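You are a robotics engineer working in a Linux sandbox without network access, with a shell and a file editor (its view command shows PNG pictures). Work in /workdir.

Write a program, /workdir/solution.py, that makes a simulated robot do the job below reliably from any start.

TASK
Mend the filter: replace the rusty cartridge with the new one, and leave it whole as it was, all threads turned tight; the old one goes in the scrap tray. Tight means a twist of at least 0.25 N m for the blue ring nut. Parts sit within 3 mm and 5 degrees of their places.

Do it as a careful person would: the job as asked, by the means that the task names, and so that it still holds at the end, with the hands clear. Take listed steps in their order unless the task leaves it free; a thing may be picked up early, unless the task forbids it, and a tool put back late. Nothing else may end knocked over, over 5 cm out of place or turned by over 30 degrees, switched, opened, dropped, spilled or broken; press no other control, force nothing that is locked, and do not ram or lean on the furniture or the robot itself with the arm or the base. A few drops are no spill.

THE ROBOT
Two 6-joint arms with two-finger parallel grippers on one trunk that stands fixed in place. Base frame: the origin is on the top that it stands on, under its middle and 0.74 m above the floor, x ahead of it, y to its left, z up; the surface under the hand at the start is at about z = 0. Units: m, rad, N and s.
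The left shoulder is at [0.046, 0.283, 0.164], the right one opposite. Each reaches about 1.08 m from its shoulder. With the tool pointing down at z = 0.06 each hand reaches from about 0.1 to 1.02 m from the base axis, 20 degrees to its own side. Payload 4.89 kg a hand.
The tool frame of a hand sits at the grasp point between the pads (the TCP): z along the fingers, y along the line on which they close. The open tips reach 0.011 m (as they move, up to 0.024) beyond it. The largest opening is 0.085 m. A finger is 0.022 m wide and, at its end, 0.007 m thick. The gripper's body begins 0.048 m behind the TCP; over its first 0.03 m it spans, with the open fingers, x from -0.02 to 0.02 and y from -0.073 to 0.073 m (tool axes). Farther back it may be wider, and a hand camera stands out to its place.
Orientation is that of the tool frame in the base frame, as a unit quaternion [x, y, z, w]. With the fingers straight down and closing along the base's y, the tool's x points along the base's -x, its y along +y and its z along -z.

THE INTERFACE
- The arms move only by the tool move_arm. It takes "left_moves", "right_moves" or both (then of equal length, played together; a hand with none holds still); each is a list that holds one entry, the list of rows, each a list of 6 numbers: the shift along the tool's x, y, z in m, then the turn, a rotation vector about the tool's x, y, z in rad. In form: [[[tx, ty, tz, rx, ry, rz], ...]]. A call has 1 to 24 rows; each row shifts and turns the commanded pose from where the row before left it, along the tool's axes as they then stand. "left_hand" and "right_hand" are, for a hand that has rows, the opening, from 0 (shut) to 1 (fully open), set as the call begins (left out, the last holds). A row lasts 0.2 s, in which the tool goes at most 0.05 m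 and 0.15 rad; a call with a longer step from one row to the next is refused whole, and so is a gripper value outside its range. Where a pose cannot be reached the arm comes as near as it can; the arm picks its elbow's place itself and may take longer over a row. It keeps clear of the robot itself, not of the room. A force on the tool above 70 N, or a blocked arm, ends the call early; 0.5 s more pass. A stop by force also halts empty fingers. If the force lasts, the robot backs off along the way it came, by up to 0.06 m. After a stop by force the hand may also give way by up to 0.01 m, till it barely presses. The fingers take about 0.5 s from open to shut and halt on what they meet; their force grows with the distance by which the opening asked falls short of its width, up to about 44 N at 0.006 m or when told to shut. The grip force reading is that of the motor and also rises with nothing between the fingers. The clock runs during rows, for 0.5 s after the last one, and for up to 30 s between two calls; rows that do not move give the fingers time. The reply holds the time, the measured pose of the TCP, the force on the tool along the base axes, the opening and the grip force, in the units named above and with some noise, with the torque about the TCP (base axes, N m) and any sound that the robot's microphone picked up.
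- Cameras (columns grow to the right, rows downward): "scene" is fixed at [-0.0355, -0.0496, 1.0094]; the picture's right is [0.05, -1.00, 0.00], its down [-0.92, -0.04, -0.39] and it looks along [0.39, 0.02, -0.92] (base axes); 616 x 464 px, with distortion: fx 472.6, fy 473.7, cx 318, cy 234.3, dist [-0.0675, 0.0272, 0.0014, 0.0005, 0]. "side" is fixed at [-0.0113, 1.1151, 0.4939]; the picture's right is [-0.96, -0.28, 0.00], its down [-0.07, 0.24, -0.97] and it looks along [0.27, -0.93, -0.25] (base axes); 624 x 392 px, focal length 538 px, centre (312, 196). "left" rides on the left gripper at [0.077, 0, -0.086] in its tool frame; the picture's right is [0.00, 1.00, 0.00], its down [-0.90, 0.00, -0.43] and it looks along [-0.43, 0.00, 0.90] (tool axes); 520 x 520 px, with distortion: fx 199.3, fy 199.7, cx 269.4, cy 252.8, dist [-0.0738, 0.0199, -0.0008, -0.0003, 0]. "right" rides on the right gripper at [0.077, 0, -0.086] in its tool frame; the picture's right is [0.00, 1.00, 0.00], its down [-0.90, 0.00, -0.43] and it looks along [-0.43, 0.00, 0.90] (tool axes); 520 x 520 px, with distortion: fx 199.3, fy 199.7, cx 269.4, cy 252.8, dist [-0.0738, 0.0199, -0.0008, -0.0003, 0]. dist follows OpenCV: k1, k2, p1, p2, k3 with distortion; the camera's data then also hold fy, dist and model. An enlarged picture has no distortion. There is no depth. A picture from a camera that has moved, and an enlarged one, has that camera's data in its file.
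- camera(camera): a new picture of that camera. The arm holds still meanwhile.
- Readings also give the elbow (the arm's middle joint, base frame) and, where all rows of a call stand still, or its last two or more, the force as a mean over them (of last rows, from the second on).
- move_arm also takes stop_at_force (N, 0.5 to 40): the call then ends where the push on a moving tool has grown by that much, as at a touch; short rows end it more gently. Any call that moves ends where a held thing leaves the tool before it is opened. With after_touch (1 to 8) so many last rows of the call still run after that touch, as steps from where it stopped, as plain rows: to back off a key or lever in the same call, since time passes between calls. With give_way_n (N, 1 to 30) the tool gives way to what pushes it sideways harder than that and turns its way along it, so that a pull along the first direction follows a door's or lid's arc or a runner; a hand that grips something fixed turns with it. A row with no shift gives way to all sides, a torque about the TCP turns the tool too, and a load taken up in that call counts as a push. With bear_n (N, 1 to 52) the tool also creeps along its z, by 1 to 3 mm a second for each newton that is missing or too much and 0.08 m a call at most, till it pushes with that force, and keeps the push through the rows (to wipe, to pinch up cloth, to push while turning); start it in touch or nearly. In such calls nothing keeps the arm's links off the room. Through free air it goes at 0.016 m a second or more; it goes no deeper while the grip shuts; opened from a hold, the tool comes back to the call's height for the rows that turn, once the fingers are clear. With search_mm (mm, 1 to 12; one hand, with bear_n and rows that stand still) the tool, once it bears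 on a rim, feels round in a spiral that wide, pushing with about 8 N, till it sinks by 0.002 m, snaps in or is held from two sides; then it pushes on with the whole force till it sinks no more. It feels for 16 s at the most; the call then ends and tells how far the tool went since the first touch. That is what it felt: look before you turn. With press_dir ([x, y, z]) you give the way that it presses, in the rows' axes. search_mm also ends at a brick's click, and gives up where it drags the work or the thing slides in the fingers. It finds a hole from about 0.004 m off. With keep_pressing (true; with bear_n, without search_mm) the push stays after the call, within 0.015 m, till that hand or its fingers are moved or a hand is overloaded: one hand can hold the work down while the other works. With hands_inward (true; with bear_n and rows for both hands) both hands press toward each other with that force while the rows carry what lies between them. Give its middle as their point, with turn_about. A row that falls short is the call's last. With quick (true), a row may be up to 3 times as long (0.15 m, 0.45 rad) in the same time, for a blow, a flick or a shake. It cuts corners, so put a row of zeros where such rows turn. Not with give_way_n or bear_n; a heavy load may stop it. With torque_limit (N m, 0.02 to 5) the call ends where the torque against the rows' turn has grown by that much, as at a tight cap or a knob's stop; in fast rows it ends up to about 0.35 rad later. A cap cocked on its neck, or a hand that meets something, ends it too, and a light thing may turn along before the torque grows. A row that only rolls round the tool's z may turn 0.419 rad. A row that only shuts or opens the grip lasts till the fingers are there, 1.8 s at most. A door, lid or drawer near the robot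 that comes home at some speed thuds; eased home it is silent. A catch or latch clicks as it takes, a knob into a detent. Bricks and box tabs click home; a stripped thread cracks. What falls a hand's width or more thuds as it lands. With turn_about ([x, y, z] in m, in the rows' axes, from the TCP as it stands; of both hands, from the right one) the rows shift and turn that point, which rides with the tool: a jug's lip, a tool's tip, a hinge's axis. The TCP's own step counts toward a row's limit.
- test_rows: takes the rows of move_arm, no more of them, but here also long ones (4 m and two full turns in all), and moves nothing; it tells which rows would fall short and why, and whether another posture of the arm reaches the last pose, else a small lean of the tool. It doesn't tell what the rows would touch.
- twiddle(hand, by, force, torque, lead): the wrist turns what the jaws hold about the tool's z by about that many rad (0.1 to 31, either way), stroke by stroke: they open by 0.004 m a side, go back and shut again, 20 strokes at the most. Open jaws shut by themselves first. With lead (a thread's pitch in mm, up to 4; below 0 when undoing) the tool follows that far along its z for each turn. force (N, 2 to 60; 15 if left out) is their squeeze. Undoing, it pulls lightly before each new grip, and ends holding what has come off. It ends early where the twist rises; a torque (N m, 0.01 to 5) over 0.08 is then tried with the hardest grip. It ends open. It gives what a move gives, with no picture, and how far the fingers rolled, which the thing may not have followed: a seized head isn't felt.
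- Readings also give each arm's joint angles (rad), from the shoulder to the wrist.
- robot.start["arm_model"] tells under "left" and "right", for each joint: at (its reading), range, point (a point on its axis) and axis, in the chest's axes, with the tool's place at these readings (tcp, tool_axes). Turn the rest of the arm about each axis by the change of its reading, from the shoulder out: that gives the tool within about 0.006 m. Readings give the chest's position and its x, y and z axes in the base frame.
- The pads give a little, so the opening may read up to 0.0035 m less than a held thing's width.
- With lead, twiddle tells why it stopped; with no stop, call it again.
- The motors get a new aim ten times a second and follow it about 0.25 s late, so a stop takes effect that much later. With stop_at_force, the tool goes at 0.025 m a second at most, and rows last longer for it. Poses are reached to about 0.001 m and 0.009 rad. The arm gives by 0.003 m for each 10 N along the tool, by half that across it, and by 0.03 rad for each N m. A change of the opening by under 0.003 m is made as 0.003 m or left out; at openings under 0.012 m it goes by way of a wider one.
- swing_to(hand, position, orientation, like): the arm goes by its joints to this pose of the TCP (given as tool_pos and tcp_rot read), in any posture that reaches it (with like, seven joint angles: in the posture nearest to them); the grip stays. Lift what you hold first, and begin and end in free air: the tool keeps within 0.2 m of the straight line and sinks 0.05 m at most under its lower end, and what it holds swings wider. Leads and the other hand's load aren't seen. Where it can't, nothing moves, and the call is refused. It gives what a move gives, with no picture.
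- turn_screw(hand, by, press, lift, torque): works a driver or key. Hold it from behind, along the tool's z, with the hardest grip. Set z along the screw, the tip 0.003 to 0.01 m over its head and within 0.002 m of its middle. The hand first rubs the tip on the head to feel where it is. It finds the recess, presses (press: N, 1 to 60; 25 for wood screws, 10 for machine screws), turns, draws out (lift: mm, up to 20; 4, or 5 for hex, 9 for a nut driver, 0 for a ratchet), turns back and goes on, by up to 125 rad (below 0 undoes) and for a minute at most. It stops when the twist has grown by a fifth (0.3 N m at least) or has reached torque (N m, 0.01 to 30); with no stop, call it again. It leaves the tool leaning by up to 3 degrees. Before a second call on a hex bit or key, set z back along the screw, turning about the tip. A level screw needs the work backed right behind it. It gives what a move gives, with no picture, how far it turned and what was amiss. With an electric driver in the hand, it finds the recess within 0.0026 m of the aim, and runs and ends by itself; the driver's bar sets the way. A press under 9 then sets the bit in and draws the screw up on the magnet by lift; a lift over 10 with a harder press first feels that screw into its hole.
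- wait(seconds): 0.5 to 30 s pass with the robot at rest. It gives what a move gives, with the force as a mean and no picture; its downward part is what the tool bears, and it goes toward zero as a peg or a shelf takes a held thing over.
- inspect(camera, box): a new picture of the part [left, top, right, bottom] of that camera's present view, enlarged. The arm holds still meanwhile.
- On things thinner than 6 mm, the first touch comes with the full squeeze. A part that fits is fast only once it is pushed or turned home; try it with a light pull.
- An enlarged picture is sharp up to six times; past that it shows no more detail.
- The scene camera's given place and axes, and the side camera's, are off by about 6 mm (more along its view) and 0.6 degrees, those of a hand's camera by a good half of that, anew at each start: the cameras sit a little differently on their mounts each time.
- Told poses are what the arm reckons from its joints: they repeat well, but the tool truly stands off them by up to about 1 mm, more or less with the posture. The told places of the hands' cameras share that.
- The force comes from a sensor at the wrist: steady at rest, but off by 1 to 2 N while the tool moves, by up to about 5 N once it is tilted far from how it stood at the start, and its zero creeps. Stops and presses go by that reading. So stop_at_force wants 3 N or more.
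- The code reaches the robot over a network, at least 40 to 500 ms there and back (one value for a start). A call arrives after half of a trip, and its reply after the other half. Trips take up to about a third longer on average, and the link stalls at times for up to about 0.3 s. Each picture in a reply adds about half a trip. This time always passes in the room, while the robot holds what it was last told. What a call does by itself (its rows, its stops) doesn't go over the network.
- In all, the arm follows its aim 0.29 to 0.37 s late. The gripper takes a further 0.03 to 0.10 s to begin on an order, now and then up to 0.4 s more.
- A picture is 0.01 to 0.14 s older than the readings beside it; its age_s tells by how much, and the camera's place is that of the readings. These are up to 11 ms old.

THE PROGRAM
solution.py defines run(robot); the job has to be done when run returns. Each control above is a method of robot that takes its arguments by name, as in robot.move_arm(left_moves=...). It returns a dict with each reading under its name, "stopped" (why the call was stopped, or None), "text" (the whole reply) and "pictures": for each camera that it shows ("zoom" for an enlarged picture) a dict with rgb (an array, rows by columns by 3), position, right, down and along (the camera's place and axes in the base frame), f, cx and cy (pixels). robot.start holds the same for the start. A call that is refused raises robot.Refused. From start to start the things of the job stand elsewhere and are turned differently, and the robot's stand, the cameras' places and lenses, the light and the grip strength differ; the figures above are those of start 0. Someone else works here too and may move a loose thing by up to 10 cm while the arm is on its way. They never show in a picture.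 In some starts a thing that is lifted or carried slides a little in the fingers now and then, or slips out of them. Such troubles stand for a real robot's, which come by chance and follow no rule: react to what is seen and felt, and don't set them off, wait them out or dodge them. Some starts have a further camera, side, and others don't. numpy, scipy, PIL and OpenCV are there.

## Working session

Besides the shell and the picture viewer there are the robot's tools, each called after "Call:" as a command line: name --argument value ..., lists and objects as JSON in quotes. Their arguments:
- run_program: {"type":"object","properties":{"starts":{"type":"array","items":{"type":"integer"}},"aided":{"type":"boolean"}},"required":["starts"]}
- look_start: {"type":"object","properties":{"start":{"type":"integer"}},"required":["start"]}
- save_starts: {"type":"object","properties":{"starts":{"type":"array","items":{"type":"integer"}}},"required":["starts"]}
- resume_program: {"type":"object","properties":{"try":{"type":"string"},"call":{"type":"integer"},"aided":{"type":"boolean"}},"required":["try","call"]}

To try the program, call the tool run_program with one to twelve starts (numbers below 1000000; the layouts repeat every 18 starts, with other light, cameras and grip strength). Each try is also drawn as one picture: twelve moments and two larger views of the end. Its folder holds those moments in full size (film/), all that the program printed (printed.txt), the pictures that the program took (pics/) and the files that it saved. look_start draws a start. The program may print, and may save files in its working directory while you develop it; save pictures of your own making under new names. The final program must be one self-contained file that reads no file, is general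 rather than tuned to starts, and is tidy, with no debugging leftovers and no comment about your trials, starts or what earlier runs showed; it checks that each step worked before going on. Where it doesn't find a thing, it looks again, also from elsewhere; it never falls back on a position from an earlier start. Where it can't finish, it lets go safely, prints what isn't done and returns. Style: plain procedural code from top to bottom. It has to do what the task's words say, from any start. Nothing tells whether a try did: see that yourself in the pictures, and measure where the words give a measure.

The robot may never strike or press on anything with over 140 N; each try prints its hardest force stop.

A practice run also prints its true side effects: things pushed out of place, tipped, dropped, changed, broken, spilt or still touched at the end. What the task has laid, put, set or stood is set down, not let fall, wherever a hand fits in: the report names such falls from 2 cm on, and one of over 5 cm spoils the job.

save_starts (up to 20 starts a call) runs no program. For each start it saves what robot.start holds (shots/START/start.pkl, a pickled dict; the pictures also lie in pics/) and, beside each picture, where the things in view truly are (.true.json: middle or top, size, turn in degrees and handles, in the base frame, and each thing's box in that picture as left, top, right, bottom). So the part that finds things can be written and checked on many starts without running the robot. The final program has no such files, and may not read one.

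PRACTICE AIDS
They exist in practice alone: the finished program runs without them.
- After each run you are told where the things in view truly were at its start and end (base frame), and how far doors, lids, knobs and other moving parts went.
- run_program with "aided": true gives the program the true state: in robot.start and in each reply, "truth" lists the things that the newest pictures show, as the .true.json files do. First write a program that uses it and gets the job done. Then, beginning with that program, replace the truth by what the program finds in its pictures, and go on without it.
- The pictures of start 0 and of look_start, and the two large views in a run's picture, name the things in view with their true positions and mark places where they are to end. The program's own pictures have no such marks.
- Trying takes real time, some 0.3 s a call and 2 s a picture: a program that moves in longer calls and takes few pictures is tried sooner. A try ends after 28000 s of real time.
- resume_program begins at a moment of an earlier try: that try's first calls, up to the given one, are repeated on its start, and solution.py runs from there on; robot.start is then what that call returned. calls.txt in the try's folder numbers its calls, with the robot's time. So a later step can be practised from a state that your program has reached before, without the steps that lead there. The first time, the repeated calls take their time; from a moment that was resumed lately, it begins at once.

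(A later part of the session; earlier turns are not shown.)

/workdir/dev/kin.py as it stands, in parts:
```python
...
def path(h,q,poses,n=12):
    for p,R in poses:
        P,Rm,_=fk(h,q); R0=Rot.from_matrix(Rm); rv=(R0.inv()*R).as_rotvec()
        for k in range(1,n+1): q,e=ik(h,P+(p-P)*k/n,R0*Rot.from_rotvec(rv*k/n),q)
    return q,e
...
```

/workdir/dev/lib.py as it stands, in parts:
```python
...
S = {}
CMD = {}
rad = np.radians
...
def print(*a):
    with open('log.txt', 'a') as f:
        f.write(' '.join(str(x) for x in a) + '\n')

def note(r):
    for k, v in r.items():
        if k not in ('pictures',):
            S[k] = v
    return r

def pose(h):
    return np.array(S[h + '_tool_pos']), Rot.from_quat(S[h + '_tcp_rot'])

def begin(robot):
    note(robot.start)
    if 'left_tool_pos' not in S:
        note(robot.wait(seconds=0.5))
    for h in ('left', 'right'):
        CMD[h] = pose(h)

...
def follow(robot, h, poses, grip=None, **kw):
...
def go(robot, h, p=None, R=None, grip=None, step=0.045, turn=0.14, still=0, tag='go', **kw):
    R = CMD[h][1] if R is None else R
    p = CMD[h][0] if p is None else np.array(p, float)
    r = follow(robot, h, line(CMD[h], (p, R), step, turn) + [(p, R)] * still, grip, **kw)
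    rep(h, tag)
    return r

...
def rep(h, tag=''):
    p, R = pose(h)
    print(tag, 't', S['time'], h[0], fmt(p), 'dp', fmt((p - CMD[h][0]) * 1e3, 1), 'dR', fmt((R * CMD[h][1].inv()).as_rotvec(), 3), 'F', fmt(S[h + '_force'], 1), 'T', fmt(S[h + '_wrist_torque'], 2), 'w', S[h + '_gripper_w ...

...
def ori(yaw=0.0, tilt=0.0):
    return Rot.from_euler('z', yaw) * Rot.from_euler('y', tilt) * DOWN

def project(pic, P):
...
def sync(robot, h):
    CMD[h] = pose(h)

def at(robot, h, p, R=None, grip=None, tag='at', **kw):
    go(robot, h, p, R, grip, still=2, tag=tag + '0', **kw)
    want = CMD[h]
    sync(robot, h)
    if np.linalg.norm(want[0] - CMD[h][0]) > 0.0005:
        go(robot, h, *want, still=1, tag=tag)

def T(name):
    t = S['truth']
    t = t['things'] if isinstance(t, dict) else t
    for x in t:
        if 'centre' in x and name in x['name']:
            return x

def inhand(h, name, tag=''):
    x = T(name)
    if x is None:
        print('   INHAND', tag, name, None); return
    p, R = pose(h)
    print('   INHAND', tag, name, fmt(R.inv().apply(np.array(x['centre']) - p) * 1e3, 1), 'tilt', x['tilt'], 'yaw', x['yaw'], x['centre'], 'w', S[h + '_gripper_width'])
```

```bash
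cd /workdir; cat > dev/slips.py <<'EOF'
import sys,re,numpy as np
for d in sys.argv[1:]:
    ref=None; out=[]
    for l in open(d+'/log.txt'):
        m=re.match(r'\s+INHAND (\w+) (\w+) \[([^\]]*)\] tilt (\d+) yaw (\S+) .* w (\S+)',l)
        if m:
            v=np.array(m[3].split(),float)
            if m[1]=='gripped': ref=v; t0=int(m[4])
            elif (np.abs(v-ref).max()>1.6 or abs(int(m[4])-t0)>1) and ref[2]<50: out.append(f'{m[1]} {m[2]} d={np.round(v-ref,1)} tilt {m[4]} w {m[6]}')
        if 'TEXT' in l and not re.search('changed by as much|out of reach|torque grew',l): out.append(l.strip()[:200])
    print(d); [print('    ',o) for o in out]
EOF
python3 dev/slips.py runs/009_start*; grep -E "^tight|^lift " runs/009_start*/log.txt | cut -c1-170
```

```text
runs/009_start1
runs/009_start2
runs/009_start3
runs/009_start4
runs/009_start5
runs/009_start6
runs/009_start1/log.txt:lift t 131.5 r [0.2961 0.0113 0.0800] dp [-0.4 0.2 -0.1] dR [-0.001 -0.001 -0.003] F [-0.4 1.0 0.8] T [0.02 0.00 0.00] w 0.0583 gf 32.9
runs/009_start1/log.txt:tight t 396.1 r [0.3063 0.0071 0.0698] dp [-0.2 0.1 0.1] dR [0.001 -0.001 0.008] F [-1.4 -6.9 -1.8] T [0.40 0.35 -1.02] w 0.0583 gf 32.1
runs/009_start2/log.txt:lift t 130.1 r [0.2964 -0.0383 0.0808] dp [-0.1 0.6 0.7] dR [-0.010 0.000 -0.005] F [-1.2 -0.1 -0.2] T [0.12 -0.10 0.11] w 0.0579 gf 31.9
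runs/009_start2/log.txt:tight t 385.6 r [0.3066 -0.0431 0.0702] dp [-0.1 0.0 -0.1] dR [0.001 -0.002 0.002] F [0.1 0.0 -1.0] T [-0.13 0.04 -0.57] w 0.0579 gf 31.7
runs/009_start3/log.txt:lift t 125.2 r [0.2491 0.0623 0.0783] dp [2.6 1.2 -1.8] dR [0.002 -0.000 -0.388] F [2.1 -1.4 -7.1] T [0.30 0.23 -0.21] w 0.0585 gf 26.8
runs/009_start3/log.txt:lift t 143.7 r [0.2490 0.0619 0.0814] dp [2.5 0.8 0.3] dR [0.002 0.004 -0.381] F [2.5 -4.2 0.4] T [0.22 0.18 -0.21] w 0.058 gf 26.9
runs/009_start4/log.txt:lift t 127.2 r [0.2970 0.0615 0.0812] dp [0.5 0.4 1.1] dR [0.001 -0.002 -0.058] F [-1.6 -1.6 -0.9] T [0.11 -0.15 0.17] w 0.0593 gf 31.3
runs/009_start4/log.txt:tight t 268.8 r [0.3062 0.0496 0.0871] dp [0.0 0.1 0.0] dR [0.000 -0.001 0.007] F [1.1 -1.2 2.3] T [-0.06 -0.12 0.09] w 0.0593 gf 31.5
runs/009_start5/log.txt:lift t 127.3 r [0.2463 -0.0390 0.0802] dp [-0.2 -0.1 0.1] dR [-0.001 0.001 -0.001] F [2.1 -1.0 0.6] T [0.26 0.25 -0.13] w 0.0584 gf 37.6
runs/009_start5/log.txt:tight t 371.5 r [0.2569 -0.0433 0.0702] dp [-0.1 0.0 0.0] dR [0.000 0.000 0.006] F [0.0 -3.2 0.1] T [0.05 -0.07 -0.84] w 0.058 gf 37.1
runs/009_start6/log.txt:lift t 129.4 r [0.2960 0.0107 0.0808] dp [-0.5 -0.4 0.7] dR [-0.002 -0.003 -0.010] F [-0.8 -1.4 -0.6] T [0.11 -0.13 0.12] w 0.0579 gf 45.0
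runs/009_start6/log.txt:tight t 385.3 r [0.3065 0.0066 0.0709] dp [0.0 0.1 0.0] dR [-0.001 -0.002 0.007] F [-0.8 -2.2 -0.6] T [-0.01 0.04 -0.37] w 0.0585 gf 43.7
```

```bash
cd /workdir; cat >> dev/lib.py <<'EOF'

CAM = np.array([0.077, 0, -0.086])
SHOTS = []
def keep(r, name, h, **info):
    pic = list(r['pictures'].values())[0]
    SHOTS.append(dict(name=name, pic=pic, pose=pose(h), truth=r.get('truth'), w=S[h + '_gripper_width'], **info))
    pickle.dump(SHOTS, open('shots.pkl', 'wb'))

def above(robot, h, P, yaw=0.0, rng=0.17):
    R = ori(yaw)
    go(robot, h, np.array(P) + [0, 0, rng] - R.apply(CAM), R, still=2)

def snap(robot, h, P, radius, name):
    p, R = pose(h)
    base = robot.start['pictures'][h]
    R0 = Rot.from_quat(robot.start[h + '_tcp_rot']); p0 = np.array(robot.start[h + '_tool_pos'])
    D = R * R0.inv()
    pic = dict(base, position=p + D.apply(base['position'] - p0), right=D.apply(base['right']), down=D.apply(base['down']), along=D.apply(base['along']))
    u, v = project(pic, P)[0]
    half = radius * 199 / ((np.array(P) - pic['position']) @ pic['along'])
    r = robot.inspect(camera=h, box=[int(u - half), int(v - half), int(u + half), int(v + half)])
    keep(r, name, h)
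EOF
cat > dev/a2.py <<'EOF'
def run(robot):
    begin(robot)
    c = T('nut')['centre'][:2]
    go(robot, 'left', [0.40, 0.40, 0.35])
    h = 'right'
    go(robot, h, [0.36, -0.05, 0.33], ori(), still=1)
    keep(robot.camera(camera=h), 'survey', h)
    for yaw in (-90, 0, 90):
        above(robot, h, [*c, 0.124], rad(yaw))
        snap(robot, h, [*c, 0.124], 0.045, f'filter {yaw}')
    go(robot, h, [*c, 0.175], ori(), still=2)
    snap(robot, h, [*c, 0.124], 0.045, 'filter oblique')
    go(robot, h, [0.40, -0.40, 0.33], ori())
    h = 'left'
    robot.camera(camera='scene')
    note(robot.wait(seconds=0.5))
    n = T('new')['centre'][:2]
    print('NEW', n)
    for yaw in (-90, 90, 0):
        above(robot, h, [*n, 0.078], rad(yaw))
        snap(robot, h, [*n, 0.078], 0.04, f'new {yaw}')
        n = T('new')['centre'][:2]
        print('NEW', n)
    go(robot, h, [*n, 0.125], grip=0.055, still=1)
    snap(robot, h, [*n, 0.06], 0.05, 'new oblique')
    n = T('new')['centre'][:2]
    print('NEW', n)
    at(robot, h, [*n, 0.066], step=0.02)
    go(robot, h, grip=0.024, still=3)
    inhand(h, 'new', 'gripped')
    snap(robot, h, [*n, 0.06], 0.05, 'new gripped')
    for k in range(2):
        for p in ([*n, 0.15], [c[0] + 0.1, c[1], 0.15], [*n, 0.15], [*n, 0.08]):
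            go(robot, h, p, step=0.025)
            inhand(h, 'new', 'carried')
        snap(robot, h, [*n, 0.074], 0.05, 'new held')
    go(robot, h, [*n, 0.06], step=0.003, stop_at_force=4)
    go(robot, h, grip=0.055, still=2)
    go(robot, h, [*n, 0.15])
EOF
cat dev/lib.py dev/a2.py > solution.py
```

```text
(no output)
```

Call:
run_program --starts '[7,8,9,10,11,12,13,14]' --aided true

```text
start 7: the program ran to its end; ended at 67 s after 40 calls; force stops 0; side effects: none; picture: runs/010_start7/film.png
truly, at the start (base frame, m): new cartridge middle [0.179, 0.19, 0.045], turned 122.0 degrees; red end plug middle [0.25, 0.055, 0.124], turned -90.0 degrees; clear filter dome middle [0.25, 0.055, 0.1], turned -90.0 degrees; blue ring nut middle [0.25, 0.055, 0.058], turned -90.0 degrees; rusty cartridge middle [0.25, 0.055, 0.086], turned -90.0 degrees; scrap tray top [0.255, -0.17, 0.016], turned -90.0 degrees; water filter leaflet middle [0.572, 0.055, 0.133], turned -90.0 degrees; boot dryer key middle [0.586, 0.79, 0.19], slid to -0.0 (shut 0.0, open 0.004)
truly, at the end (base frame, m): new cartridge middle [0.18, 0.19, 0.045], turned 122.0 degrees; red end plug middle [0.25, 0.055, 0.124], turned -90.0 degrees; clear filter dome middle [0.25, 0.055, 0.1], turned -90.0 degrees; blue ring nut middle [0.25, 0.055, 0.058], turned -90.0 degrees; rusty cartridge middle [0.25, 0.055, 0.086], turned -90.0 degrees; scrap tray top [0.255, -0.17, 0.016], turned -90.0 degrees; brass filter head middle [0.25, 0.055, 0.042], turned -90.0 degrees; water filter work board middle [0.3, 0.055, 0.011], turned -90.0 degrees; scrap tray middle [0.255, -0.17, 0.027], turned -90.0 degrees; water filter leaflet middle [0.572, 0.055, 0.133], turned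 -90.0 degrees
truly, parts that move: boot dryer key slides from 0 (shut) to 4 (open) mm: -0 at the start, -0 to -0 on the way, -0 at the end

start 8: the program ran to its end; ended at 87 s after 40 calls; force stops 0; side effects: none; picture: runs/010_start8/film.png
truly, at the start (base frame, m): new cartridge middle [0.253, 0.215, 0.045], turned -162.0 degrees; red end plug middle [0.3, 0.005, 0.124], turned -90.0 degrees; clear filter dome middle [0.3, 0.005, 0.1], turned -90.0 degrees; blue ring nut middle [0.3, 0.005, 0.058], turned -90.0 degrees; rusty cartridge middle [0.3, 0.005, 0.086], turned -90.0 degrees; scrap tray top [0.305, -0.22, 0.016], turned -90.0 degrees; water filter leaflet middle [0.628, 0.023, 0.133], turned -90.0 degrees; scrap tray middle [0.305, -0.22, 0.027], turned -90.0 degrees; water filter work board middle [0.35, 0.005, 0.011], turned -90.0 degrees; brass filter head middle [0.3, 0.005, 0.042], turned -90.0 degrees
truly, at the end (base frame, m): new cartridge middle [0.253, 0.214, 0.045], turned -163.0 degrees; red end plug middle [0.3, 0.005, 0.124], turned -90.0 degrees; clear filter dome middle [0.3, 0.005, 0.1], turned -90.0 degrees; blue ring nut middle [0.3, 0.005, 0.058], turned -90.0 degrees; rusty cartridge middle [0.3, 0.005, 0.086], turned -90.0 degrees; scrap tray top [0.305, -0.22, 0.016], turned -90.0 degrees; brass filter head middle [0.3, 0.005, 0.042], turned -90.0 degrees; water filter work board middle [0.35, 0.005, 0.011], turned -90.0 degrees; scrap tray middle [0.305, -0.22, 0.027], turned -90.0 degrees; water filter leaflet middle [0.628, 0.023, 0.133], turned -90.0 degrees

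start 9: the program ran to its end; ended at 71 s after 40 calls; force stops 0; side effects: none; picture: runs/010_start9/film.png
truly, at the start (base frame, m): new cartridge middle [0.218, 0.222, 0.045], turned 131.0 degrees; red end plug middle [0.3, 0.005, 0.124], turned -90.0 degrees; clear filter dome middle [0.3, 0.005, 0.1], turned -90.0 degrees; blue ring nut middle [0.3, 0.005, 0.058], turned -90.0 degrees; rusty cartridge middle [0.3, 0.005, 0.086], turned -90.0 degrees; scrap tray top [0.305, -0.22, 0.016], turned -90.0 degrees; water filter leaflet middle [0.631, 0.007, 0.133], turned -89.0 degrees; scrap tray middle [0.305, -0.22, 0.027], turned -90.0 degrees; water filter work board middle [0.35, 0.005, 0.011], turned -90.0 degrees; brass filter head middle [0.3, 0.005, 0.042], turned -90.0 degrees
truly, at the end (base frame, m): new cartridge middle [0.218, 0.222, 0.045], turned 132.0 degrees; red end plug middle [0.3, 0.005, 0.124], turned -90.0 degrees; clear filter dome middle [0.3, 0.005, 0.1], turned -90.0 degrees; blue ring nut middle [0.3, 0.005, 0.058], turned -90.0 degrees; rusty cartridge middle [0.3, 0.005, 0.086], turned -90.0 degrees; scrap tray top [0.305, -0.22, 0.016], turned -90.0 degrees; brass filter head middle [0.3, 0.005, 0.042], turned -90.0 degrees; water filter work board middle [0.35, 0.005, 0.011], turned -90.0 degrees; scrap tray middle [0.305, -0.22, 0.027], turned -90.0 degrees

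start 10: the program ran to its end; ended at 63 s after 40 calls; force stops 0; side effects: none; picture: runs/010_start10/film.png
truly, at the start (base frame, m): new cartridge middle [0.263, 0.248, 0.045], turned -66.0 degrees; red end plug middle [0.3, 0.055, 0.124], turned -90.0 degrees; clear filter dome middle [0.3, 0.055, 0.1], turned -90.0 degrees; blue ring nut middle [0.3, 0.055, 0.058], turned -90.0 degrees; rusty cartridge middle [0.3, 0.055, 0.086], turned -90.0 degrees; scrap tray top [0.305, -0.17, 0.016], turned -90.0 degrees; boot dryer key middle [0.636, 0.79, 0.19], slid to -0.0 (shut 0.0, open 0.004); water filter leaflet middle [0.622, 0.055, 0.133], turned -90.0 degrees; scrap tray middle [0.305, -0.17, 0.027], turned -90.0 degrees
truly, at the end (base frame, m): new cartridge middle [0.263, 0.248, 0.045], turned -66.0 degrees; red end plug middle [0.3, 0.055, 0.124], turned -90.0 degrees; clear filter dome middle [0.3, 0.055, 0.1], turned -90.0 degrees; blue ring nut middle [0.3, 0.055, 0.058], turned -90.0 degrees; rusty cartridge middle [0.3, 0.055, 0.086], turned -90.0 degrees; scrap tray top [0.305, -0.17, 0.016], turned -90.0 degrees; brass filter head middle [0.3, 0.055, 0.042], turned -90.0 degrees; water filter work board middle [0.35, 0.055, 0.011], turned -90.0 degrees; scrap tray middle [0.305, -0.17, 0.027], turned -90.0 degrees; water filter leaflet middle [0.622, 0.055, 0.133], turned -90.0 degrees
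truly, parts that move: boot dryer key slides from 0 (shut) to 4 (open) mm: -0 at the start, -0 to -0 on the way, -0 at the end

start 11: the program ran to its end; ended at 64 s after 39 calls; force stops 0; side effects: none; picture: runs/010_start11/film.png
truly, at the start (base frame, m): new cartridge middle [0.245, 0.198, 0.045], turned 157.0 degrees; red end plug middle [0.3, 0.005, 0.124], turned -90.0 degrees; clear filter dome middle [0.3, 0.005, 0.1], turned -90.0 degrees; blue ring nut middle [0.3, 0.005, 0.058], turned -90.0 degrees; rusty cartridge middle [0.3, 0.005, 0.086], turned -90.0 degrees; scrap tray top [0.305, -0.22, 0.016], turned -90.0 degrees; water filter leaflet middle [0.622, 0.005, 0.133], turned -90.0 degrees; scrap tray middle [0.305, -0.22, 0.027], turned -90.0 degrees
truly, at the end (base frame, m): new cartridge middle [0.245, 0.198, 0.045], turned 163.0 degrees; red end plug middle [0.3, 0.005, 0.124], turned -90.0 degrees; clear filter dome middle [0.3, 0.005, 0.1], turned -90.0 degrees; blue ring nut middle [0.3, 0.005, 0.058], turned -90.0 degrees; rusty cartridge middle [0.3, 0.005, 0.086], turned -90.0 degrees; scrap tray top [0.305, -0.22, 0.016], turned -90.0 degrees; brass filter head middle [0.3, 0.005, 0.042], turned -90.0 degrees; water filter work board middle [0.35, 0.005, 0.011], turned -90.0 degrees; scrap tray middle [0.305, -0.22, 0.027], turned -90.0 degrees; water filter leaflet middle [0.622, 0.005, 0.133], turned -90.0 degrees

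start 12: the program ran to its end; ended at 67 s after 40 calls; force stops 0; side effects: none; picture: runs/010_start12/film.png
truly, at the start (base frame, m): new cartridge middle [0.263, 0.178, 0.045], turned -99.0 degrees; red end plug middle [0.3, 0.005, 0.124], turned -90.0 degrees; clear filter dome middle [0.3, 0.005, 0.1], turned -90.0 degrees; blue ring nut middle [0.3, 0.005, 0.058], turned -90.0 degrees; rusty cartridge middle [0.3, 0.005, 0.086], turned -90.0 degrees; scrap tray top [0.305, -0.22, 0.016], turned -90.0 degrees; water filter leaflet middle [0.628, -0.012, 0.133], turned -89.0 degrees; scrap tray middle [0.305, -0.22, 0.027], turned -90.0 degrees; water filter work board middle [0.35, 0.005, 0.011], turned -90.0 degrees; brass filter head middle [0.3, 0.005, 0.042], turned -90.0 degrees
truly, at the end (base frame, m): new cartridge middle [0.263, 0.177, 0.045], turned -100.0 degrees; red end plug middle [0.3, 0.005, 0.124], turned -90.0 degrees; clear filter dome middle [0.3, 0.005, 0.1], turned -90.0 degrees; blue ring nut middle [0.3, 0.005, 0.058], turned -90.0 degrees; rusty cartridge middle [0.3, 0.005, 0.086], turned -90.0 degrees; scrap tray top [0.305, -0.22, 0.016], turned -90.0 degrees; brass filter head middle [0.3, 0.005, 0.042], turned -90.0 degrees; water filter work board middle [0.35, 0.005, 0.011], turned -90.0 degrees; scrap tray middle [0.305, -0.22, 0.027], turned -90.0 degrees; water filter leaflet middle [0.628, -0.012, 0.133], turned -89.0 degrees

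start 13: the program ran to its end; ended at 75 s after 40 calls; force stops 0; side effects: none; picture: runs/010_start13/film.png
truly, at the start (base frame, m): new cartridge middle [0.248, 0.223, 0.045], turned -148.0 degrees; red end plug middle [0.25, -0.045, 0.124], turned -90.0 degrees; clear filter dome middle [0.25, -0.045, 0.1], turned -90.0 degrees; blue ring nut middle [0.25, -0.045, 0.058], turned -90.0 degrees; rusty cartridge middle [0.25, -0.045, 0.086], turned -90.0 degrees; scrap tray top [0.255, -0.27, 0.016], turned -90.0 degrees; water filter leaflet middle [0.581, -0.01, 0.133], turned -90.0 degrees; scrap tray middle [0.255, -0.27, 0.027], turned -90.0 degrees
truly, at the end (base frame, m): new cartridge middle [0.248, 0.223, 0.045], turned -147.0 degrees; red end plug middle [0.25, -0.045, 0.124], turned -90.0 degrees; clear filter dome middle [0.25, -0.045, 0.1], turned -90.0 degrees; blue ring nut middle [0.25, -0.045, 0.058], turned -90.0 degrees; rusty cartridge middle [0.25, -0.045, 0.086], turned -90.0 degrees; scrap tray top [0.255, -0.27, 0.016], turned -90.0 degrees; brass filter head middle [0.25, -0.045, 0.042], turned -90.0 degrees; water filter work board middle [0.3, -0.045, 0.011], turned -90.0 degrees; scrap tray middle [0.255, -0.27, 0.027], turned -90.0 degrees; water filter leaflet middle [0.581, -0.01, 0.133], turned -90.0 degrees

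start 14: the program ran to its end; ended at 69 s after 40 calls; force stops 0; side effects: none; picture: runs/010_start14/film.png
truly, at the start (base frame, m): new cartridge middle [0.249, 0.212, 0.045], turned 101.0 degrees; red end plug middle [0.3, 0.005, 0.124], turned -90.0 degrees; clear filter dome middle [0.3, 0.005, 0.1], turned -90.0 degrees; blue ring nut middle [0.3, 0.005, 0.058], turned -90.0 degrees; rusty cartridge middle [0.3, 0.005, 0.086], turned -90.0 degrees; scrap tray top [0.305, -0.22, 0.016], turned -90.0 degrees; water filter leaflet middle [0.628, 0.005, 0.133], turned -89.0 degrees; scrap tray middle [0.305, -0.22, 0.027], turned -90.0 degrees; water filter work board middle [0.35, 0.005, 0.011], turned -90.0 degrees; brass filter head middle [0.3, 0.005, 0.042], turned -90.0 degrees
truly, at the end (base frame, m): new cartridge middle [0.249, 0.211, 0.045], turned 101.0 degrees; red end plug middle [0.3, 0.005, 0.124], turned -90.0 degrees; clear filter dome middle [0.3, 0.005, 0.1], turned -90.0 degrees; blue ring nut middle [0.3, 0.005, 0.058], turned -90.0 degrees; rusty cartridge middle [0.3, 0.005, 0.086], turned -90.0 degrees; scrap tray top [0.305, -0.22, 0.016], turned -90.0 degrees; brass filter head middle [0.3, 0.005, 0.042], turned -90.0 degrees; water filter work board middle [0.35, 0.005, 0.011], turned -90.0 degrees; scrap tray middle [0.305, -0.22, 0.027], turned -90.0 degrees; water filter leaflet middle [0.628, 0.005, 0.133], turned -89.0 degrees
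truly, parts that move: boot dryer key slides from 0 (shut) to 4 (open) mm: -0 at the start, -0 to -0 on the way, -0 at the end
```

```bash
cd /workdir; python3 dev/slips.py runs/010_start*; for d in runs/010_start*; do grep NEW $d/log.txt | uniq | tr '\n' ' '; grep -c "out of reach" $d/log.txt; done
```

```text
runs/010_start10
runs/010_start11
runs/010_start12
runs/010_start13
runs/010_start14
runs/010_start7
runs/010_start8
runs/010_start9
NEW [0.263, 0.248] 0
NEW [0.245, 0.198] 0
NEW [0.263, 0.178] 0
NEW [0.248, 0.223] 0
NEW [0.249, 0.212] 0
NEW [0.179, 0.19] 1
NEW [0.253, 0.215] 0
NEW [0.218, 0.222] 1
```

```bash
cd /workdir; grep -h "out of reach" runs/010_start{7,9}/log.txt | cut -c1-200; cat > dev/sheet.py <<'EOF'
import sys,pickle,cv2,numpy as np,glob
out,size,names=sys.argv[1],int(sys.argv[2]),sys.argv[3].split(',')
rows=[]
for d in sys.argv[4:]:
    sh=pickle.load(open(d+'/shots.pkl','rb'))
    rows.append(np.vstack([cv2.resize([s for s in sh if s['name']==n][0]['pic']['rgb'][...,::-1],(size,size),interpolation=cv2.INTER_AREA) for n in names]))
cv2.imwrite(out,np.hstack(rows))
EOF
python3 dev/sheet.py m1.png 230 "survey,filter 0,filter oblique,new 0,new gripped" runs/010_start*
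```

```text
   TEXT ["left hand out of reach, approached as far as the arm can: row 22 (row 22: the arm would meet the robot's body; short by 0.007 m and 0.14 rad)"]
   TEXT ["left hand out of reach, approached as far as the arm can: row 22 (row 22: the arm would meet the robot's body; short by 0.003 m and 0.052 rad)"]
```

View /workdir/m1.png

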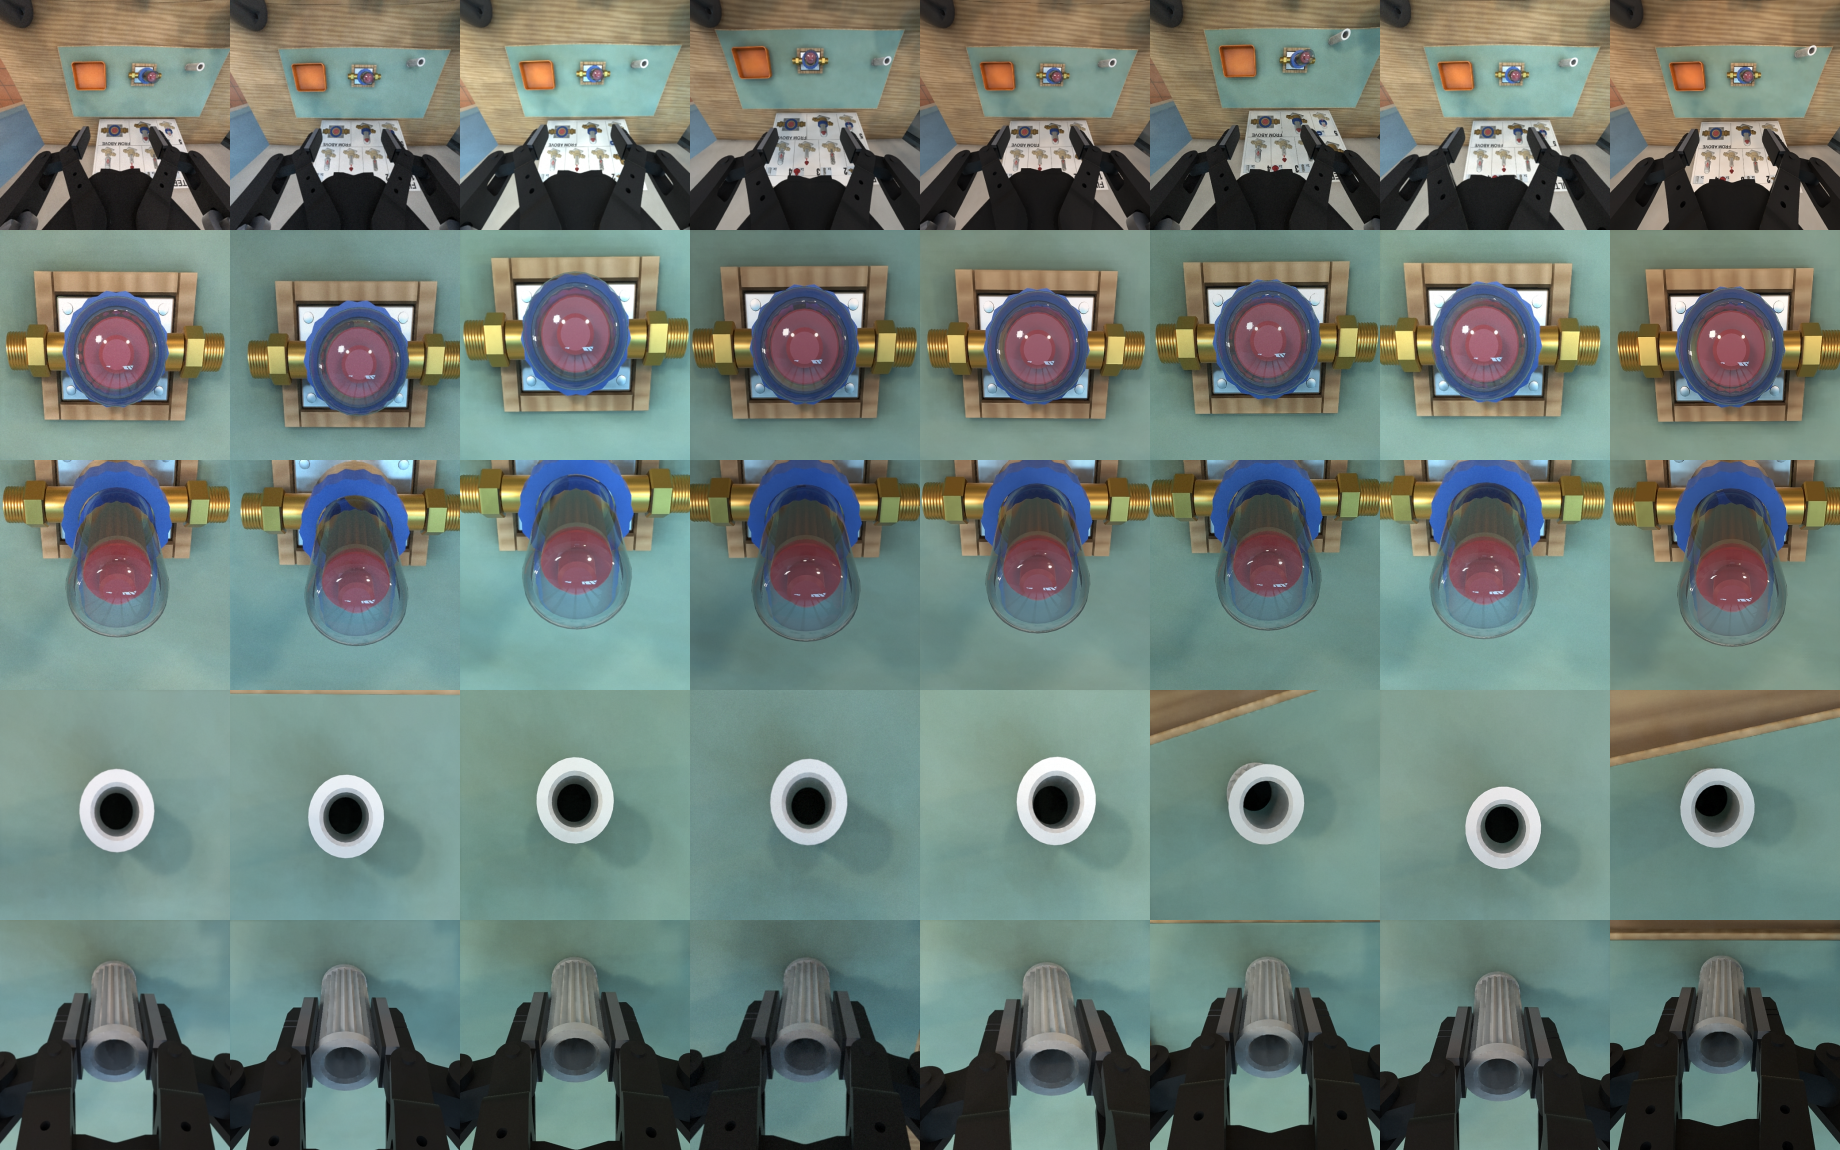

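```bash
cd /workdir; grep -B1 "INHAND lowered" runs/008_start0/printed.txt | grep -c INHAND; grep -B2 "INHAND lowered" runs/008_start0/printed.txt | grep -E "^at" | cut -c1-60; grep camera runs/008_start0/calls.txt | tr '\n' ';'
cat > dev/e6.py <<'EOF'
h='right'
def trial(robot, name, c, z, entry, offs):
    for mode in ('plain', 'search', 'give'):
        for off in offs:
            print('==', name, mode, off)
            at(robot, h, [c[0] + off[0] * 1e-3, c[1] + off[1] * 1e-3, z + entry + 0.004])
            p = CMD[h][0].copy()
            go(robot, h, [p[0], p[1], z - 0.004], step=0.002, stop_at_force=4, tag='down')
            print('   short', round((pose(h)[0][2] - z) * 1e3, 1))
            if pose(h)[0][2] - z > 0.002:
                if mode == 'search':
                    follow(robot, h, [CMD[h]] * 4, bear_n=8, search_mm=4); rep(h, 'search')
                elif mode == 'give':
                    follow(robot, h, [CMD[h]] * 12, bear_n=8, give_way_n=1.5); rep(h, 'give')
                else:
                    follow(robot, h, [CMD[h]] * 12, bear_n=8); rep(h, 'bear')
                print('   short', round((pose(h)[0][2] - z) * 1e3, 1))
            inhand(h, name)
            sync(robot, h)
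            go(robot, h, [*CMD[h][0][:2], z + entry + 0.004], step=0.005, tag='up')
def run(robot):
    begin(robot)
    trial(robot, 'new', (0.2498, 0.005), 0.107, 0.019, [(1, 0), (2, 0), (0, -3)])
EOF
cat dev/lib.py dev/e6.py > solution.py
```

```text
6
at t 152.1 r [0.3693 -0.1045 0.0899] dp [-0.7 0.5 -0.1] dR [
at0 t 170.7 r [0.3702 0.0447 0.0568] dp [0.2 -0.3 -0.2] dR [
at t 190.5 r [0.2549 -0.2192 0.0780] dp [-0.1 0.8 -0.0] dR [
at t 210.6 r [0.2484 0.0051 0.1319] dp [-0.6 0.1 -0.1] dR [-
at t 229.8 r [0.2497 0.0054 0.1610] dp [0.7 0.4 -0.0] dR [0.
at t 249.6 r [0.2489 0.0047 0.2066] dp [-0.1 -0.3 -0.4] dR [
45 132.0 s camera;48 137.6 s camera;50 139.0 s camera;55 146.5 s camera;56 146.7 s camera;60 152.2 s camera;64 158.5 s camera;65 158.7 s camera;67 160.6 s camera;72 166.7 s camera;75 170.8 s camera;79 176.5 s camera;81 178.2 s camera;86 185.1 s camera;87 185.4 s camera;91 190.7 s camera;95 196.0 s camera;97 198.9 s camera;102 206.5 s camera;106 210.8 s camera;110 215.8 s camera;112 217.4 s camera;117 225.9 s camera;121 230.0 s camera;125 235.1 s camera;127 236.9 s camera;132 245.3 s camera;136 249.8 s camera;141 260.9 s camera;184 385.9 s camera;
```

Call:
resume_program --try "008_start0" --call 106 --aided true

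```text
start 0: the program ran to its end; ended at 310 s after 43 calls; force stops 0; side effects: inlet fresh is still touched; picture: runs/011_start0/film.png
truly, at the start (base frame, m): new cartridge middle [0.236, 0.162, 0.045], turned 150.0 degrees; red end plug middle [0.25, 0.005, 0.124], turned -90.0 degrees; clear filter dome middle [0.25, 0.005, 0.1], turned -90.0 degrees; blue ring nut middle [0.25, 0.005, 0.058], turned -90.0 degrees; rusty cartridge middle [0.25, 0.005, 0.086], turned -90.0 degrees; scrap tray top [0.255, -0.22, 0.016], turned -90.0 degrees; water filter leaflet middle [0.579, 0.039, 0.133], turned -90.0 degrees; scrap tray middle [0.255, -0.22, 0.027], turned -90.0 degrees
truly, at the end (base frame, m): new cartridge middle [0.25, 0.004, 0.111], turned 152.0 degrees; red end plug middle [0.369, 0.045, 0.024], turned -90.0 degrees; clear filter dome middle [0.369, -0.105, 0.058], turned -90.0 degrees; blue ring nut middle [0.369, -0.105, 0.023], turned -94.0 degrees; rusty cartridge middle [0.256, -0.219, 0.049], turned -90.0 degrees; scrap tray top [0.255, -0.22, 0.016], turned -90.0 degrees; brass filter head middle [0.25, 0.005, 0.042], turned -89.0 degrees; water filter work board middle [0.3, 0.005, 0.011], turned -90.0 degrees; scrap tray middle [0.255, -0.22, 0.027], turned -90.0 degrees; water filter leaflet middle [0.579, 0.039, 0.133], turned -90.0 degrees
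```

```bash
cd /workdir; cat > dev/ins.sh <<'EOF'
D=runs/$(ls runs | tail -1); grep -v -E "^(at|up)|changed by as much" $D/log.txt | sed -e 's/dp \[.*\] F/F/' -e 's/ T \[.*//' -e 's/ yaw.*//' | cut -c1-260 | tr '\n' '|' | sed -e 's/|==/\n==/g' -e 's/  */ /g'
EOF
bash dev/ins.sh
```

```text
== new plain (1, 0)|down t 217.0 r [0.2502 0.0051 0.1076] F [-0.6 -0.4 0.8]| short 0.6| INHAND new [0.1 -0.1 21.6] tilt 1
== new plain (2, 0)|down t 223.2 r [0.2507 0.0047 0.1227] F [0.3 0.1 0.4]| short 15.7|bear t 226.4 r [0.2509 0.0047 0.1076] F [-2.2 -1.5 6.4]| short 0.6| INHAND new [-0.2 0.3 20.6] tilt 2
== new plain (0, -3)|down t 232.4 r [0.2504 0.0027 0.1244] F [0.6 0.2 1.1]| short 17.4|bear t 235.6 r [0.2505 0.0034 0.1145] F [-0.9 3.2 1.9]| short 7.5| INHAND new [0.4 0.5 21.5] tilt 2
== new search (1, 0)|down t 241.7 r [0.2510 0.0046 0.1228] F [-0.5 -0.3 0.5]| short 15.8| TEXT ['the right tool went since the first touch: [0.001, -0.0003, -0.0015]']|search t 260.3 r [0.2518 0.0043 0.1063] F [-1.7 -0.8 8.6]| short -0.7| INHAND new [0.8 0.5 20.3] tilt 1
== new search (2, 0)|down t 266.6 r [0.2516 0.0053 0.1221] F [-0.4 -0.6 0.5]| short 15.1| TEXT ['the right tool went since the first touch: [-0.0006, -0.0007, -0.0156]', 'stopped in row 4 (right hand): it sank and bears again, or is held from two sides; the commanded pose is now the measured one']|search t 269.9 r [0.2510 0.0045 0.1060] F [-0.3 0.3 0.9]| short -1.0| INHAND new [0.9 0.4 20.0] tilt 1
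== new search (0, -3)|down t 274.9 r [0.2503 0.0024 0.1225] F [-0.1 0.5 0.7]| short 15.5| TEXT ['the right tool went since the first touch: [0.0, 0.0022, -0.0164]', 'stopped in row 4 (right hand): it sank and bears again, or is held from two sides; the commanded pose is now the measured one']|search t 279.3 r [0.2507 0.0047 0.1056] F [-0.5 -0.3 1.2]| short -1.4| INHAND new [0.7 -0.0 19.6] tilt 0
== new give (1, 0)|down t 285.6 r [0.2511 0.0054 0.1217] F [-0.4 -0.7 0.7]| short 14.7|give t 288.8 r [0.2509 0.0051 0.1095] F [-0.2 0.2 0.4]| short 2.5| INHAND new [0.9 -0.3 19.5] tilt 0
== new give (2, 0)|down t 295.2 r [0.2515 0.0048 0.1210] F [-0.6 -0.1 0.1]| short 14.0|give t 298.3 r [0.2512 0.0052 0.1056] F [0.7 2.1 7.6]| short -1.4| INHAND new [0.3 -0.3 19.6] tilt 0
== new give (0, -3)|down t 304.7 r [0.2497 0.0023 0.1226] F [-0.1 0.4 0.7]| short 15.6|give t 307.8 r [0.2503 0.0034 0.1137] F [-0.3 0.7 0.5]| short 6.7| INHAND new [0.4 0.3 19.7] tilt 1|
```

```bash
cd /workdir; sed -i "s/for mode in ('plain', 'search', 'give')/for mode in ('plain', 'search')/; s/\[CMD\[h\]\] \* 12, bear_n=8)/[CMD[h]] * 16, bear_n=6)/; s/    trial(robot, 'new'.*/    trial(robot, 'plug', (0.2485, 0.005), 0.149, 0.007, [(1.5, 0), (-2.5, 0), (0, -3)])/" dev/e6.py; cat dev/lib.py dev/e6.py > solution.py
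```

```text
(no output)
```

Call:
resume_program --try "008_start0" --call 121 --aided true

```text
start 0: the program ran to its end; ended at 266 s after 23 calls; force stops 0; side effects: inlet plug is still touched; picture: runs/012_start0/film.png
truly, at the start (base frame, m): new cartridge middle [0.236, 0.162, 0.045], turned 150.0 degrees; red end plug middle [0.25, 0.005, 0.124], turned -90.0 degrees; clear filter dome middle [0.25, 0.005, 0.1], turned -90.0 degrees; blue ring nut middle [0.25, 0.005, 0.058], turned -90.0 degrees; rusty cartridge middle [0.25, 0.005, 0.086], turned -90.0 degrees; scrap tray top [0.255, -0.22, 0.016], turned -90.0 degrees; water filter leaflet middle [0.579, 0.039, 0.133], turned -90.0 degrees; scrap tray middle [0.255, -0.22, 0.027], turned -90.0 degrees
truly, at the end (base frame, m): new cartridge middle [0.249, 0.004, 0.086], turned 149.0 degrees; red end plug middle [0.249, 0.002, 0.135], turned -90.0 degrees; clear filter dome middle [0.369, -0.105, 0.058], turned -90.0 degrees; blue ring nut middle [0.369, -0.105, 0.023], turned -94.0 degrees; rusty cartridge middle [0.256, -0.219, 0.049], turned -90.0 degrees; scrap tray top [0.255, -0.22, 0.016], turned -90.0 degrees; brass filter head middle [0.249, 0.005, 0.042], turned -90.0 degrees; water filter work board middle [0.3, 0.005, 0.011], turned -90.0 degrees; scrap tray middle [0.255, -0.22, 0.027], turned -90.0 degrees; water filter leaflet middle [0.579, 0.039, 0.133], turned -90.0 degrees; boot dryer key middle [0.586, 0.74, 0.19], slid to -0.0 (shut 0.0, open 0.004)
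truly, parts that move: boot dryer key slides from 0 (shut) to 4 (open) mm: -0 at the start, -0 to -0 on the way, -0 at the end
```

```bash
cd /workdir; bash dev/ins.sh; sed -i "s/    trial(robot, 'plug'.*/    trial(robot, 'dome', (0.2495, 0.005), 0.117, 0.016, [(1, 0), (-2, 0), (0, -2)])/" dev/e6.py; sed -i "s/^def run(robot):/def run(robot):\n    begin(robot)\n    at(robot, h, [0.2495, 0.005, 0.14], step=0.005, stop_at_force=4)/" dev/e6.py; cat dev/lib.py dev/e6.py > solution.py
```

```text
== plug plain (1.5, 0)|down t 234.8 r [0.2499 0.0058 0.1497] F [-0.4 -0.3 1.0]| short 0.7| INHAND plug [-1.0 0.2 25.7] tilt 1
== plug plain (-2.5, 0)|down t 241.0 r [0.2460 0.0047 0.1499] F [0.2 0.0 1.2]| short 0.9| INHAND plug [-0.8 0.3 25.9] tilt 1
== plug plain (0, -3)|down t 247.1 r [0.2490 0.0027 0.1498] F [-0.3 0.5 1.1]| short 0.8| INHAND plug [-0.9 0.2 25.8] tilt 0
== plug search (1.5, 0)|down t 253.3 r [0.2499 0.0050 0.1498] F [-0.5 -0.1 1.1]| short 0.8| INHAND plug [-0.9 0.0 25.8] tilt 1
== plug search (-2.5, 0)|down t 258.3 r [0.2470 0.0053 0.1497] F [0.1 -0.1 1.3]| short 0.7| INHAND plug [-1.1 -0.3 25.7] tilt 0
== plug search (0, -3)|down t 264.5 r [0.2481 0.0023 0.1495] F [0.1 0.3 1.0]| short 0.5| INHAND plug [-1.0 0.5 25.5] tilt 1|
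```

Call:
resume_program --try "008_start0" --call 136 --aided true

```text
start 0: the program ran to its end; ended at 299 s after 25 calls; force stops 1, the hardest at 89 N; side effects: inlet dome is still touched; picture: runs/013_start0/film.png
truly, at the start (base frame, m): new cartridge middle [0.236, 0.162, 0.045], turned 150.0 degrees; red end plug middle [0.25, 0.005, 0.124], turned -90.0 degrees; clear filter dome middle [0.25, 0.005, 0.1], turned -90.0 degrees; blue ring nut middle [0.25, 0.005, 0.058], turned -90.0 degrees; rusty cartridge middle [0.25, 0.005, 0.086], turned -90.0 degrees; scrap tray top [0.255, -0.22, 0.016], turned -90.0 degrees; water filter leaflet middle [0.579, 0.039, 0.133], turned -90.0 degrees; scrap tray middle [0.255, -0.22, 0.027], turned -90.0 degrees
truly, at the end (base frame, m): new cartridge middle [0.249, 0.004, 0.086], turned 152.0 degrees; red end plug middle [0.249, 0.004, 0.124], turned -88.0 degrees; clear filter dome middle [0.248, 0.003, 0.133], turned -89.0 degrees; blue ring nut middle [0.248, 0.002, 0.092], turned -86.0 degrees; rusty cartridge middle [0.256, -0.219, 0.049], turned -90.0 degrees; scrap tray top [0.255, -0.22, 0.016], turned -90.0 degrees; brass filter head middle [0.249, 0.004, 0.042], turned -90.0 degrees; water filter work board middle [0.3, 0.005, 0.011], turned -90.0 degrees; scrap tray middle [0.255, -0.22, 0.027], turned -90.0 degrees; water filter leaflet middle [0.579, 0.039, 0.133], turned -90.0 degrees; boot dryer key middle [0.586, 0.74, 0.19], slid to -0.0 (shut 0.0, open 0.004)
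truly, parts that move: boot dryer key slides from 0 (shut) to 4 (open) mm: -0 at the start, -0 to -0 on the way, -0 at the end
```

```bash
cd /workdir; bash dev/ins.sh
```

```text
== dome plain (1, 0)| TEXT ['stops so far: 1, the hardest at 89 N', 'stopped in row 4 (right hand): the force on the tool passed its limit at 89 N (the readings are from after the stop); the commanded pose is now the measured one']|down t 258.3 r [0.2518 0.0055 0.1103] F [-0.8 -0.7 -0.5]| short -6.7| INHAND dome [1.8 -0.5 3.3] tilt 0| TEXT ['stops so far: 1, the hardest at 89 N']
== dome plain (-2, 0)| TEXT ['stops so far: 1, the hardest at 89 N']| TEXT ['stops so far: 1, the hardest at 89 N']| TEXT ['stops so far: 1, the hardest at 89 N']|down t 266.2 r [0.2487 0.0046 0.1138] F [3.0 0.1 1.6]| short -3.2| INHAND dome [1.7 0.4 3.8] tilt 0| TEXT ['stops so far: 1, the hardest at 89 N']
== dome plain (0, -2)| TEXT ['stops so far: 1, the hardest at 89 N']| TEXT ['stops so far: 1, the hardest at 89 N']| TEXT ['stops so far: 1, the hardest at 89 N']|down t 273.8 r [0.2493 0.0028 0.1138] F [-0.2 0.1 0.3]| short -3.2| INHAND dome [1.4 0.2 3.8] tilt 0| TEXT ['stops so far: 1, the hardest at 89 N']
== dome search (1, 0)| TEXT ['stops so far: 1, the hardest at 89 N']| TEXT ['stops so far: 1, the hardest at 89 N']| TEXT ['stops so far: 1, the hardest at 89 N']|down t 281.5 r [0.2509 0.0049 0.1142] F [-0.2 -0.3 -0.1]| short -2.8| INHAND dome [1.0 0.1 4.2] tilt 0| TEXT ['stops so far: 1, the hardest at 89 N']
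== dome search (-2, 0)| TEXT ['stops so far: 1, the hardest at 89 N']| TEXT ['stops so far: 1, the hardest at 89 N']| TEXT ['stops so far: 1, the hardest at 89 N']|down t 289.1 r [0.2483 0.0048 0.1132] F [0.6 -0.2 0.6]| short -3.8| INHAND dome [1.4 0.2 3.2] tilt 0| TEXT ['stops so far: 1, the hardest at 89 N']
== dome search (0, -2)| TEXT ['stops so far: 1, the hardest at 89 N']| TEXT ['stops so far: 1, the hardest at 89 N']| TEXT ['stops so far: 1, the hardest at 89 N']|down t 296.8 r [0.2496 0.0030 0.1143] F [-0.3 0.5 0.2]| short -2.7| INHAND dome [1.7 -0.0 4.3] tilt 0| TEXT ['stops so far: 1, the hardest at 89 N']|
```

```bash
cd /workdir
cat > dev/col.py <<'EOF'
import sys,pickle,cv2,numpy as np,glob,json
sys.path.insert(0,'/workdir/dev')
from lib import project
def hsv(c):
    return cv2.cvtColor(np.float32(c).reshape(1,1,3)/255,cv2.COLOR_RGB2HSV)[0,0]
def med(pic,P):
    uv=np.round(project(pic,P)).astype(int); h,w=pic['rgb'].shape[:2]
    uv=uv[(uv[:,0]>=0)&(uv[:,0]<w)&(uv[:,1]>=0)&(uv[:,1]<h)]
    return hsv(np.median(pic['rgb'][uv[:,1],uv[:,0]],0))
def ring(c,z,r): 
    a=np.linspace(0,6.28,40); return np.c_[c[0]+r*np.cos(a),c[1]+r*np.sin(a),np.full(40,z)]
import builtins
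rows={}
for s in range(18):
    d=pickle.load(open(f'/workdir/shots/{s}/start.pkl','rb')); pic=d['pictures']['scene']
    T={x['name']:x['centre'] for x in json.load(open(f'/workdir/shots/{s}/pics/000_scene.true.json'))['things'] if 'centre' in x}
    c=np.array(T['blue ring nut'])
    rows.setdefault('s mat',[]).append(med(pic,ring(c+[.13,0,0],.012,.04)))
    rows.setdefault('s tray',[]).append(med(pic,ring(c+[.005,-.225,0],.016,.025)))
    rows.setdefault('s wood',[]).append(med(pic,ring(c+[.1,-.42,0],0,.025)))
for d in sorted(glob.glob('/workdir/runs/010*')):
    sh={s['name']:s for s in pickle.load(open(d+'/shots.pkl','rb'))}
    for k,p,r in (('plug','filter 0',50),('nut','filter 0',113),('new','new 0',72),('mat','new 0',200),('matr','filter 0',250)):
        im=sh[p]['pic']['rgb']; m=cv2.cvtColor(im,cv2.COLOR_RGB2HSV)
        if p=='filter 0': k0=((m[...,0]>160)&(m[...,1]>60))
        else: k0=im.min(2)>0.5*(np.median(im.min(2))+im.min(2).max())
        v,u=[np.median(x) for x in np.nonzero(k0)]; a=np.linspace(0,6.28,60)
        rows.setdefault('h '+k,[]).append(hsv(np.median(im[np.clip(v+r*np.sin(a),0,519).astype(int),np.clip(u+r*np.cos(a),0,519).astype(int)],0)))
for k,v in rows.items(): builtins.print(k,np.round(np.min(v,0),2),np.round(np.median(v,0),2),np.round(np.max(v,0),2))
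EOF
python3 dev/col.py
```

```text
s mat [129.47   0.13   0.56] [158.89   0.2    0.63] [181.46   0.24   0.97]
s tray [20.    0.58  0.66] [22.16  0.67  0.78] [30.    0.72  1.  ]
s wood [29.67  0.27  0.46] [32.95  0.36  0.52] [40.25  0.45  0.84]
h plug [3.3266e+02 2.8000e-01 4.5000e-01] [3.4162e+02 3.2000e-01 5.1000e-01] [350.     0.37   0.57]
h nut [211.18   0.42   0.4 ] [219.85   0.48   0.46] [223.36   0.53   0.55]
h new [1.7294e+02 1.0000e-02 8.0000e-01] [2.0195e+02 4.0000e-02 9.1000e-01] [2.5091e+02 8.0000e-02 9.8000e-01]
h mat [155.79   0.18   0.52] [162.27   0.2    0.59] [172.26   0.22   0.63]
h matr [126.32   0.14   0.48] [155.91   0.19   0.56] [172.26   0.23   0.64]
```

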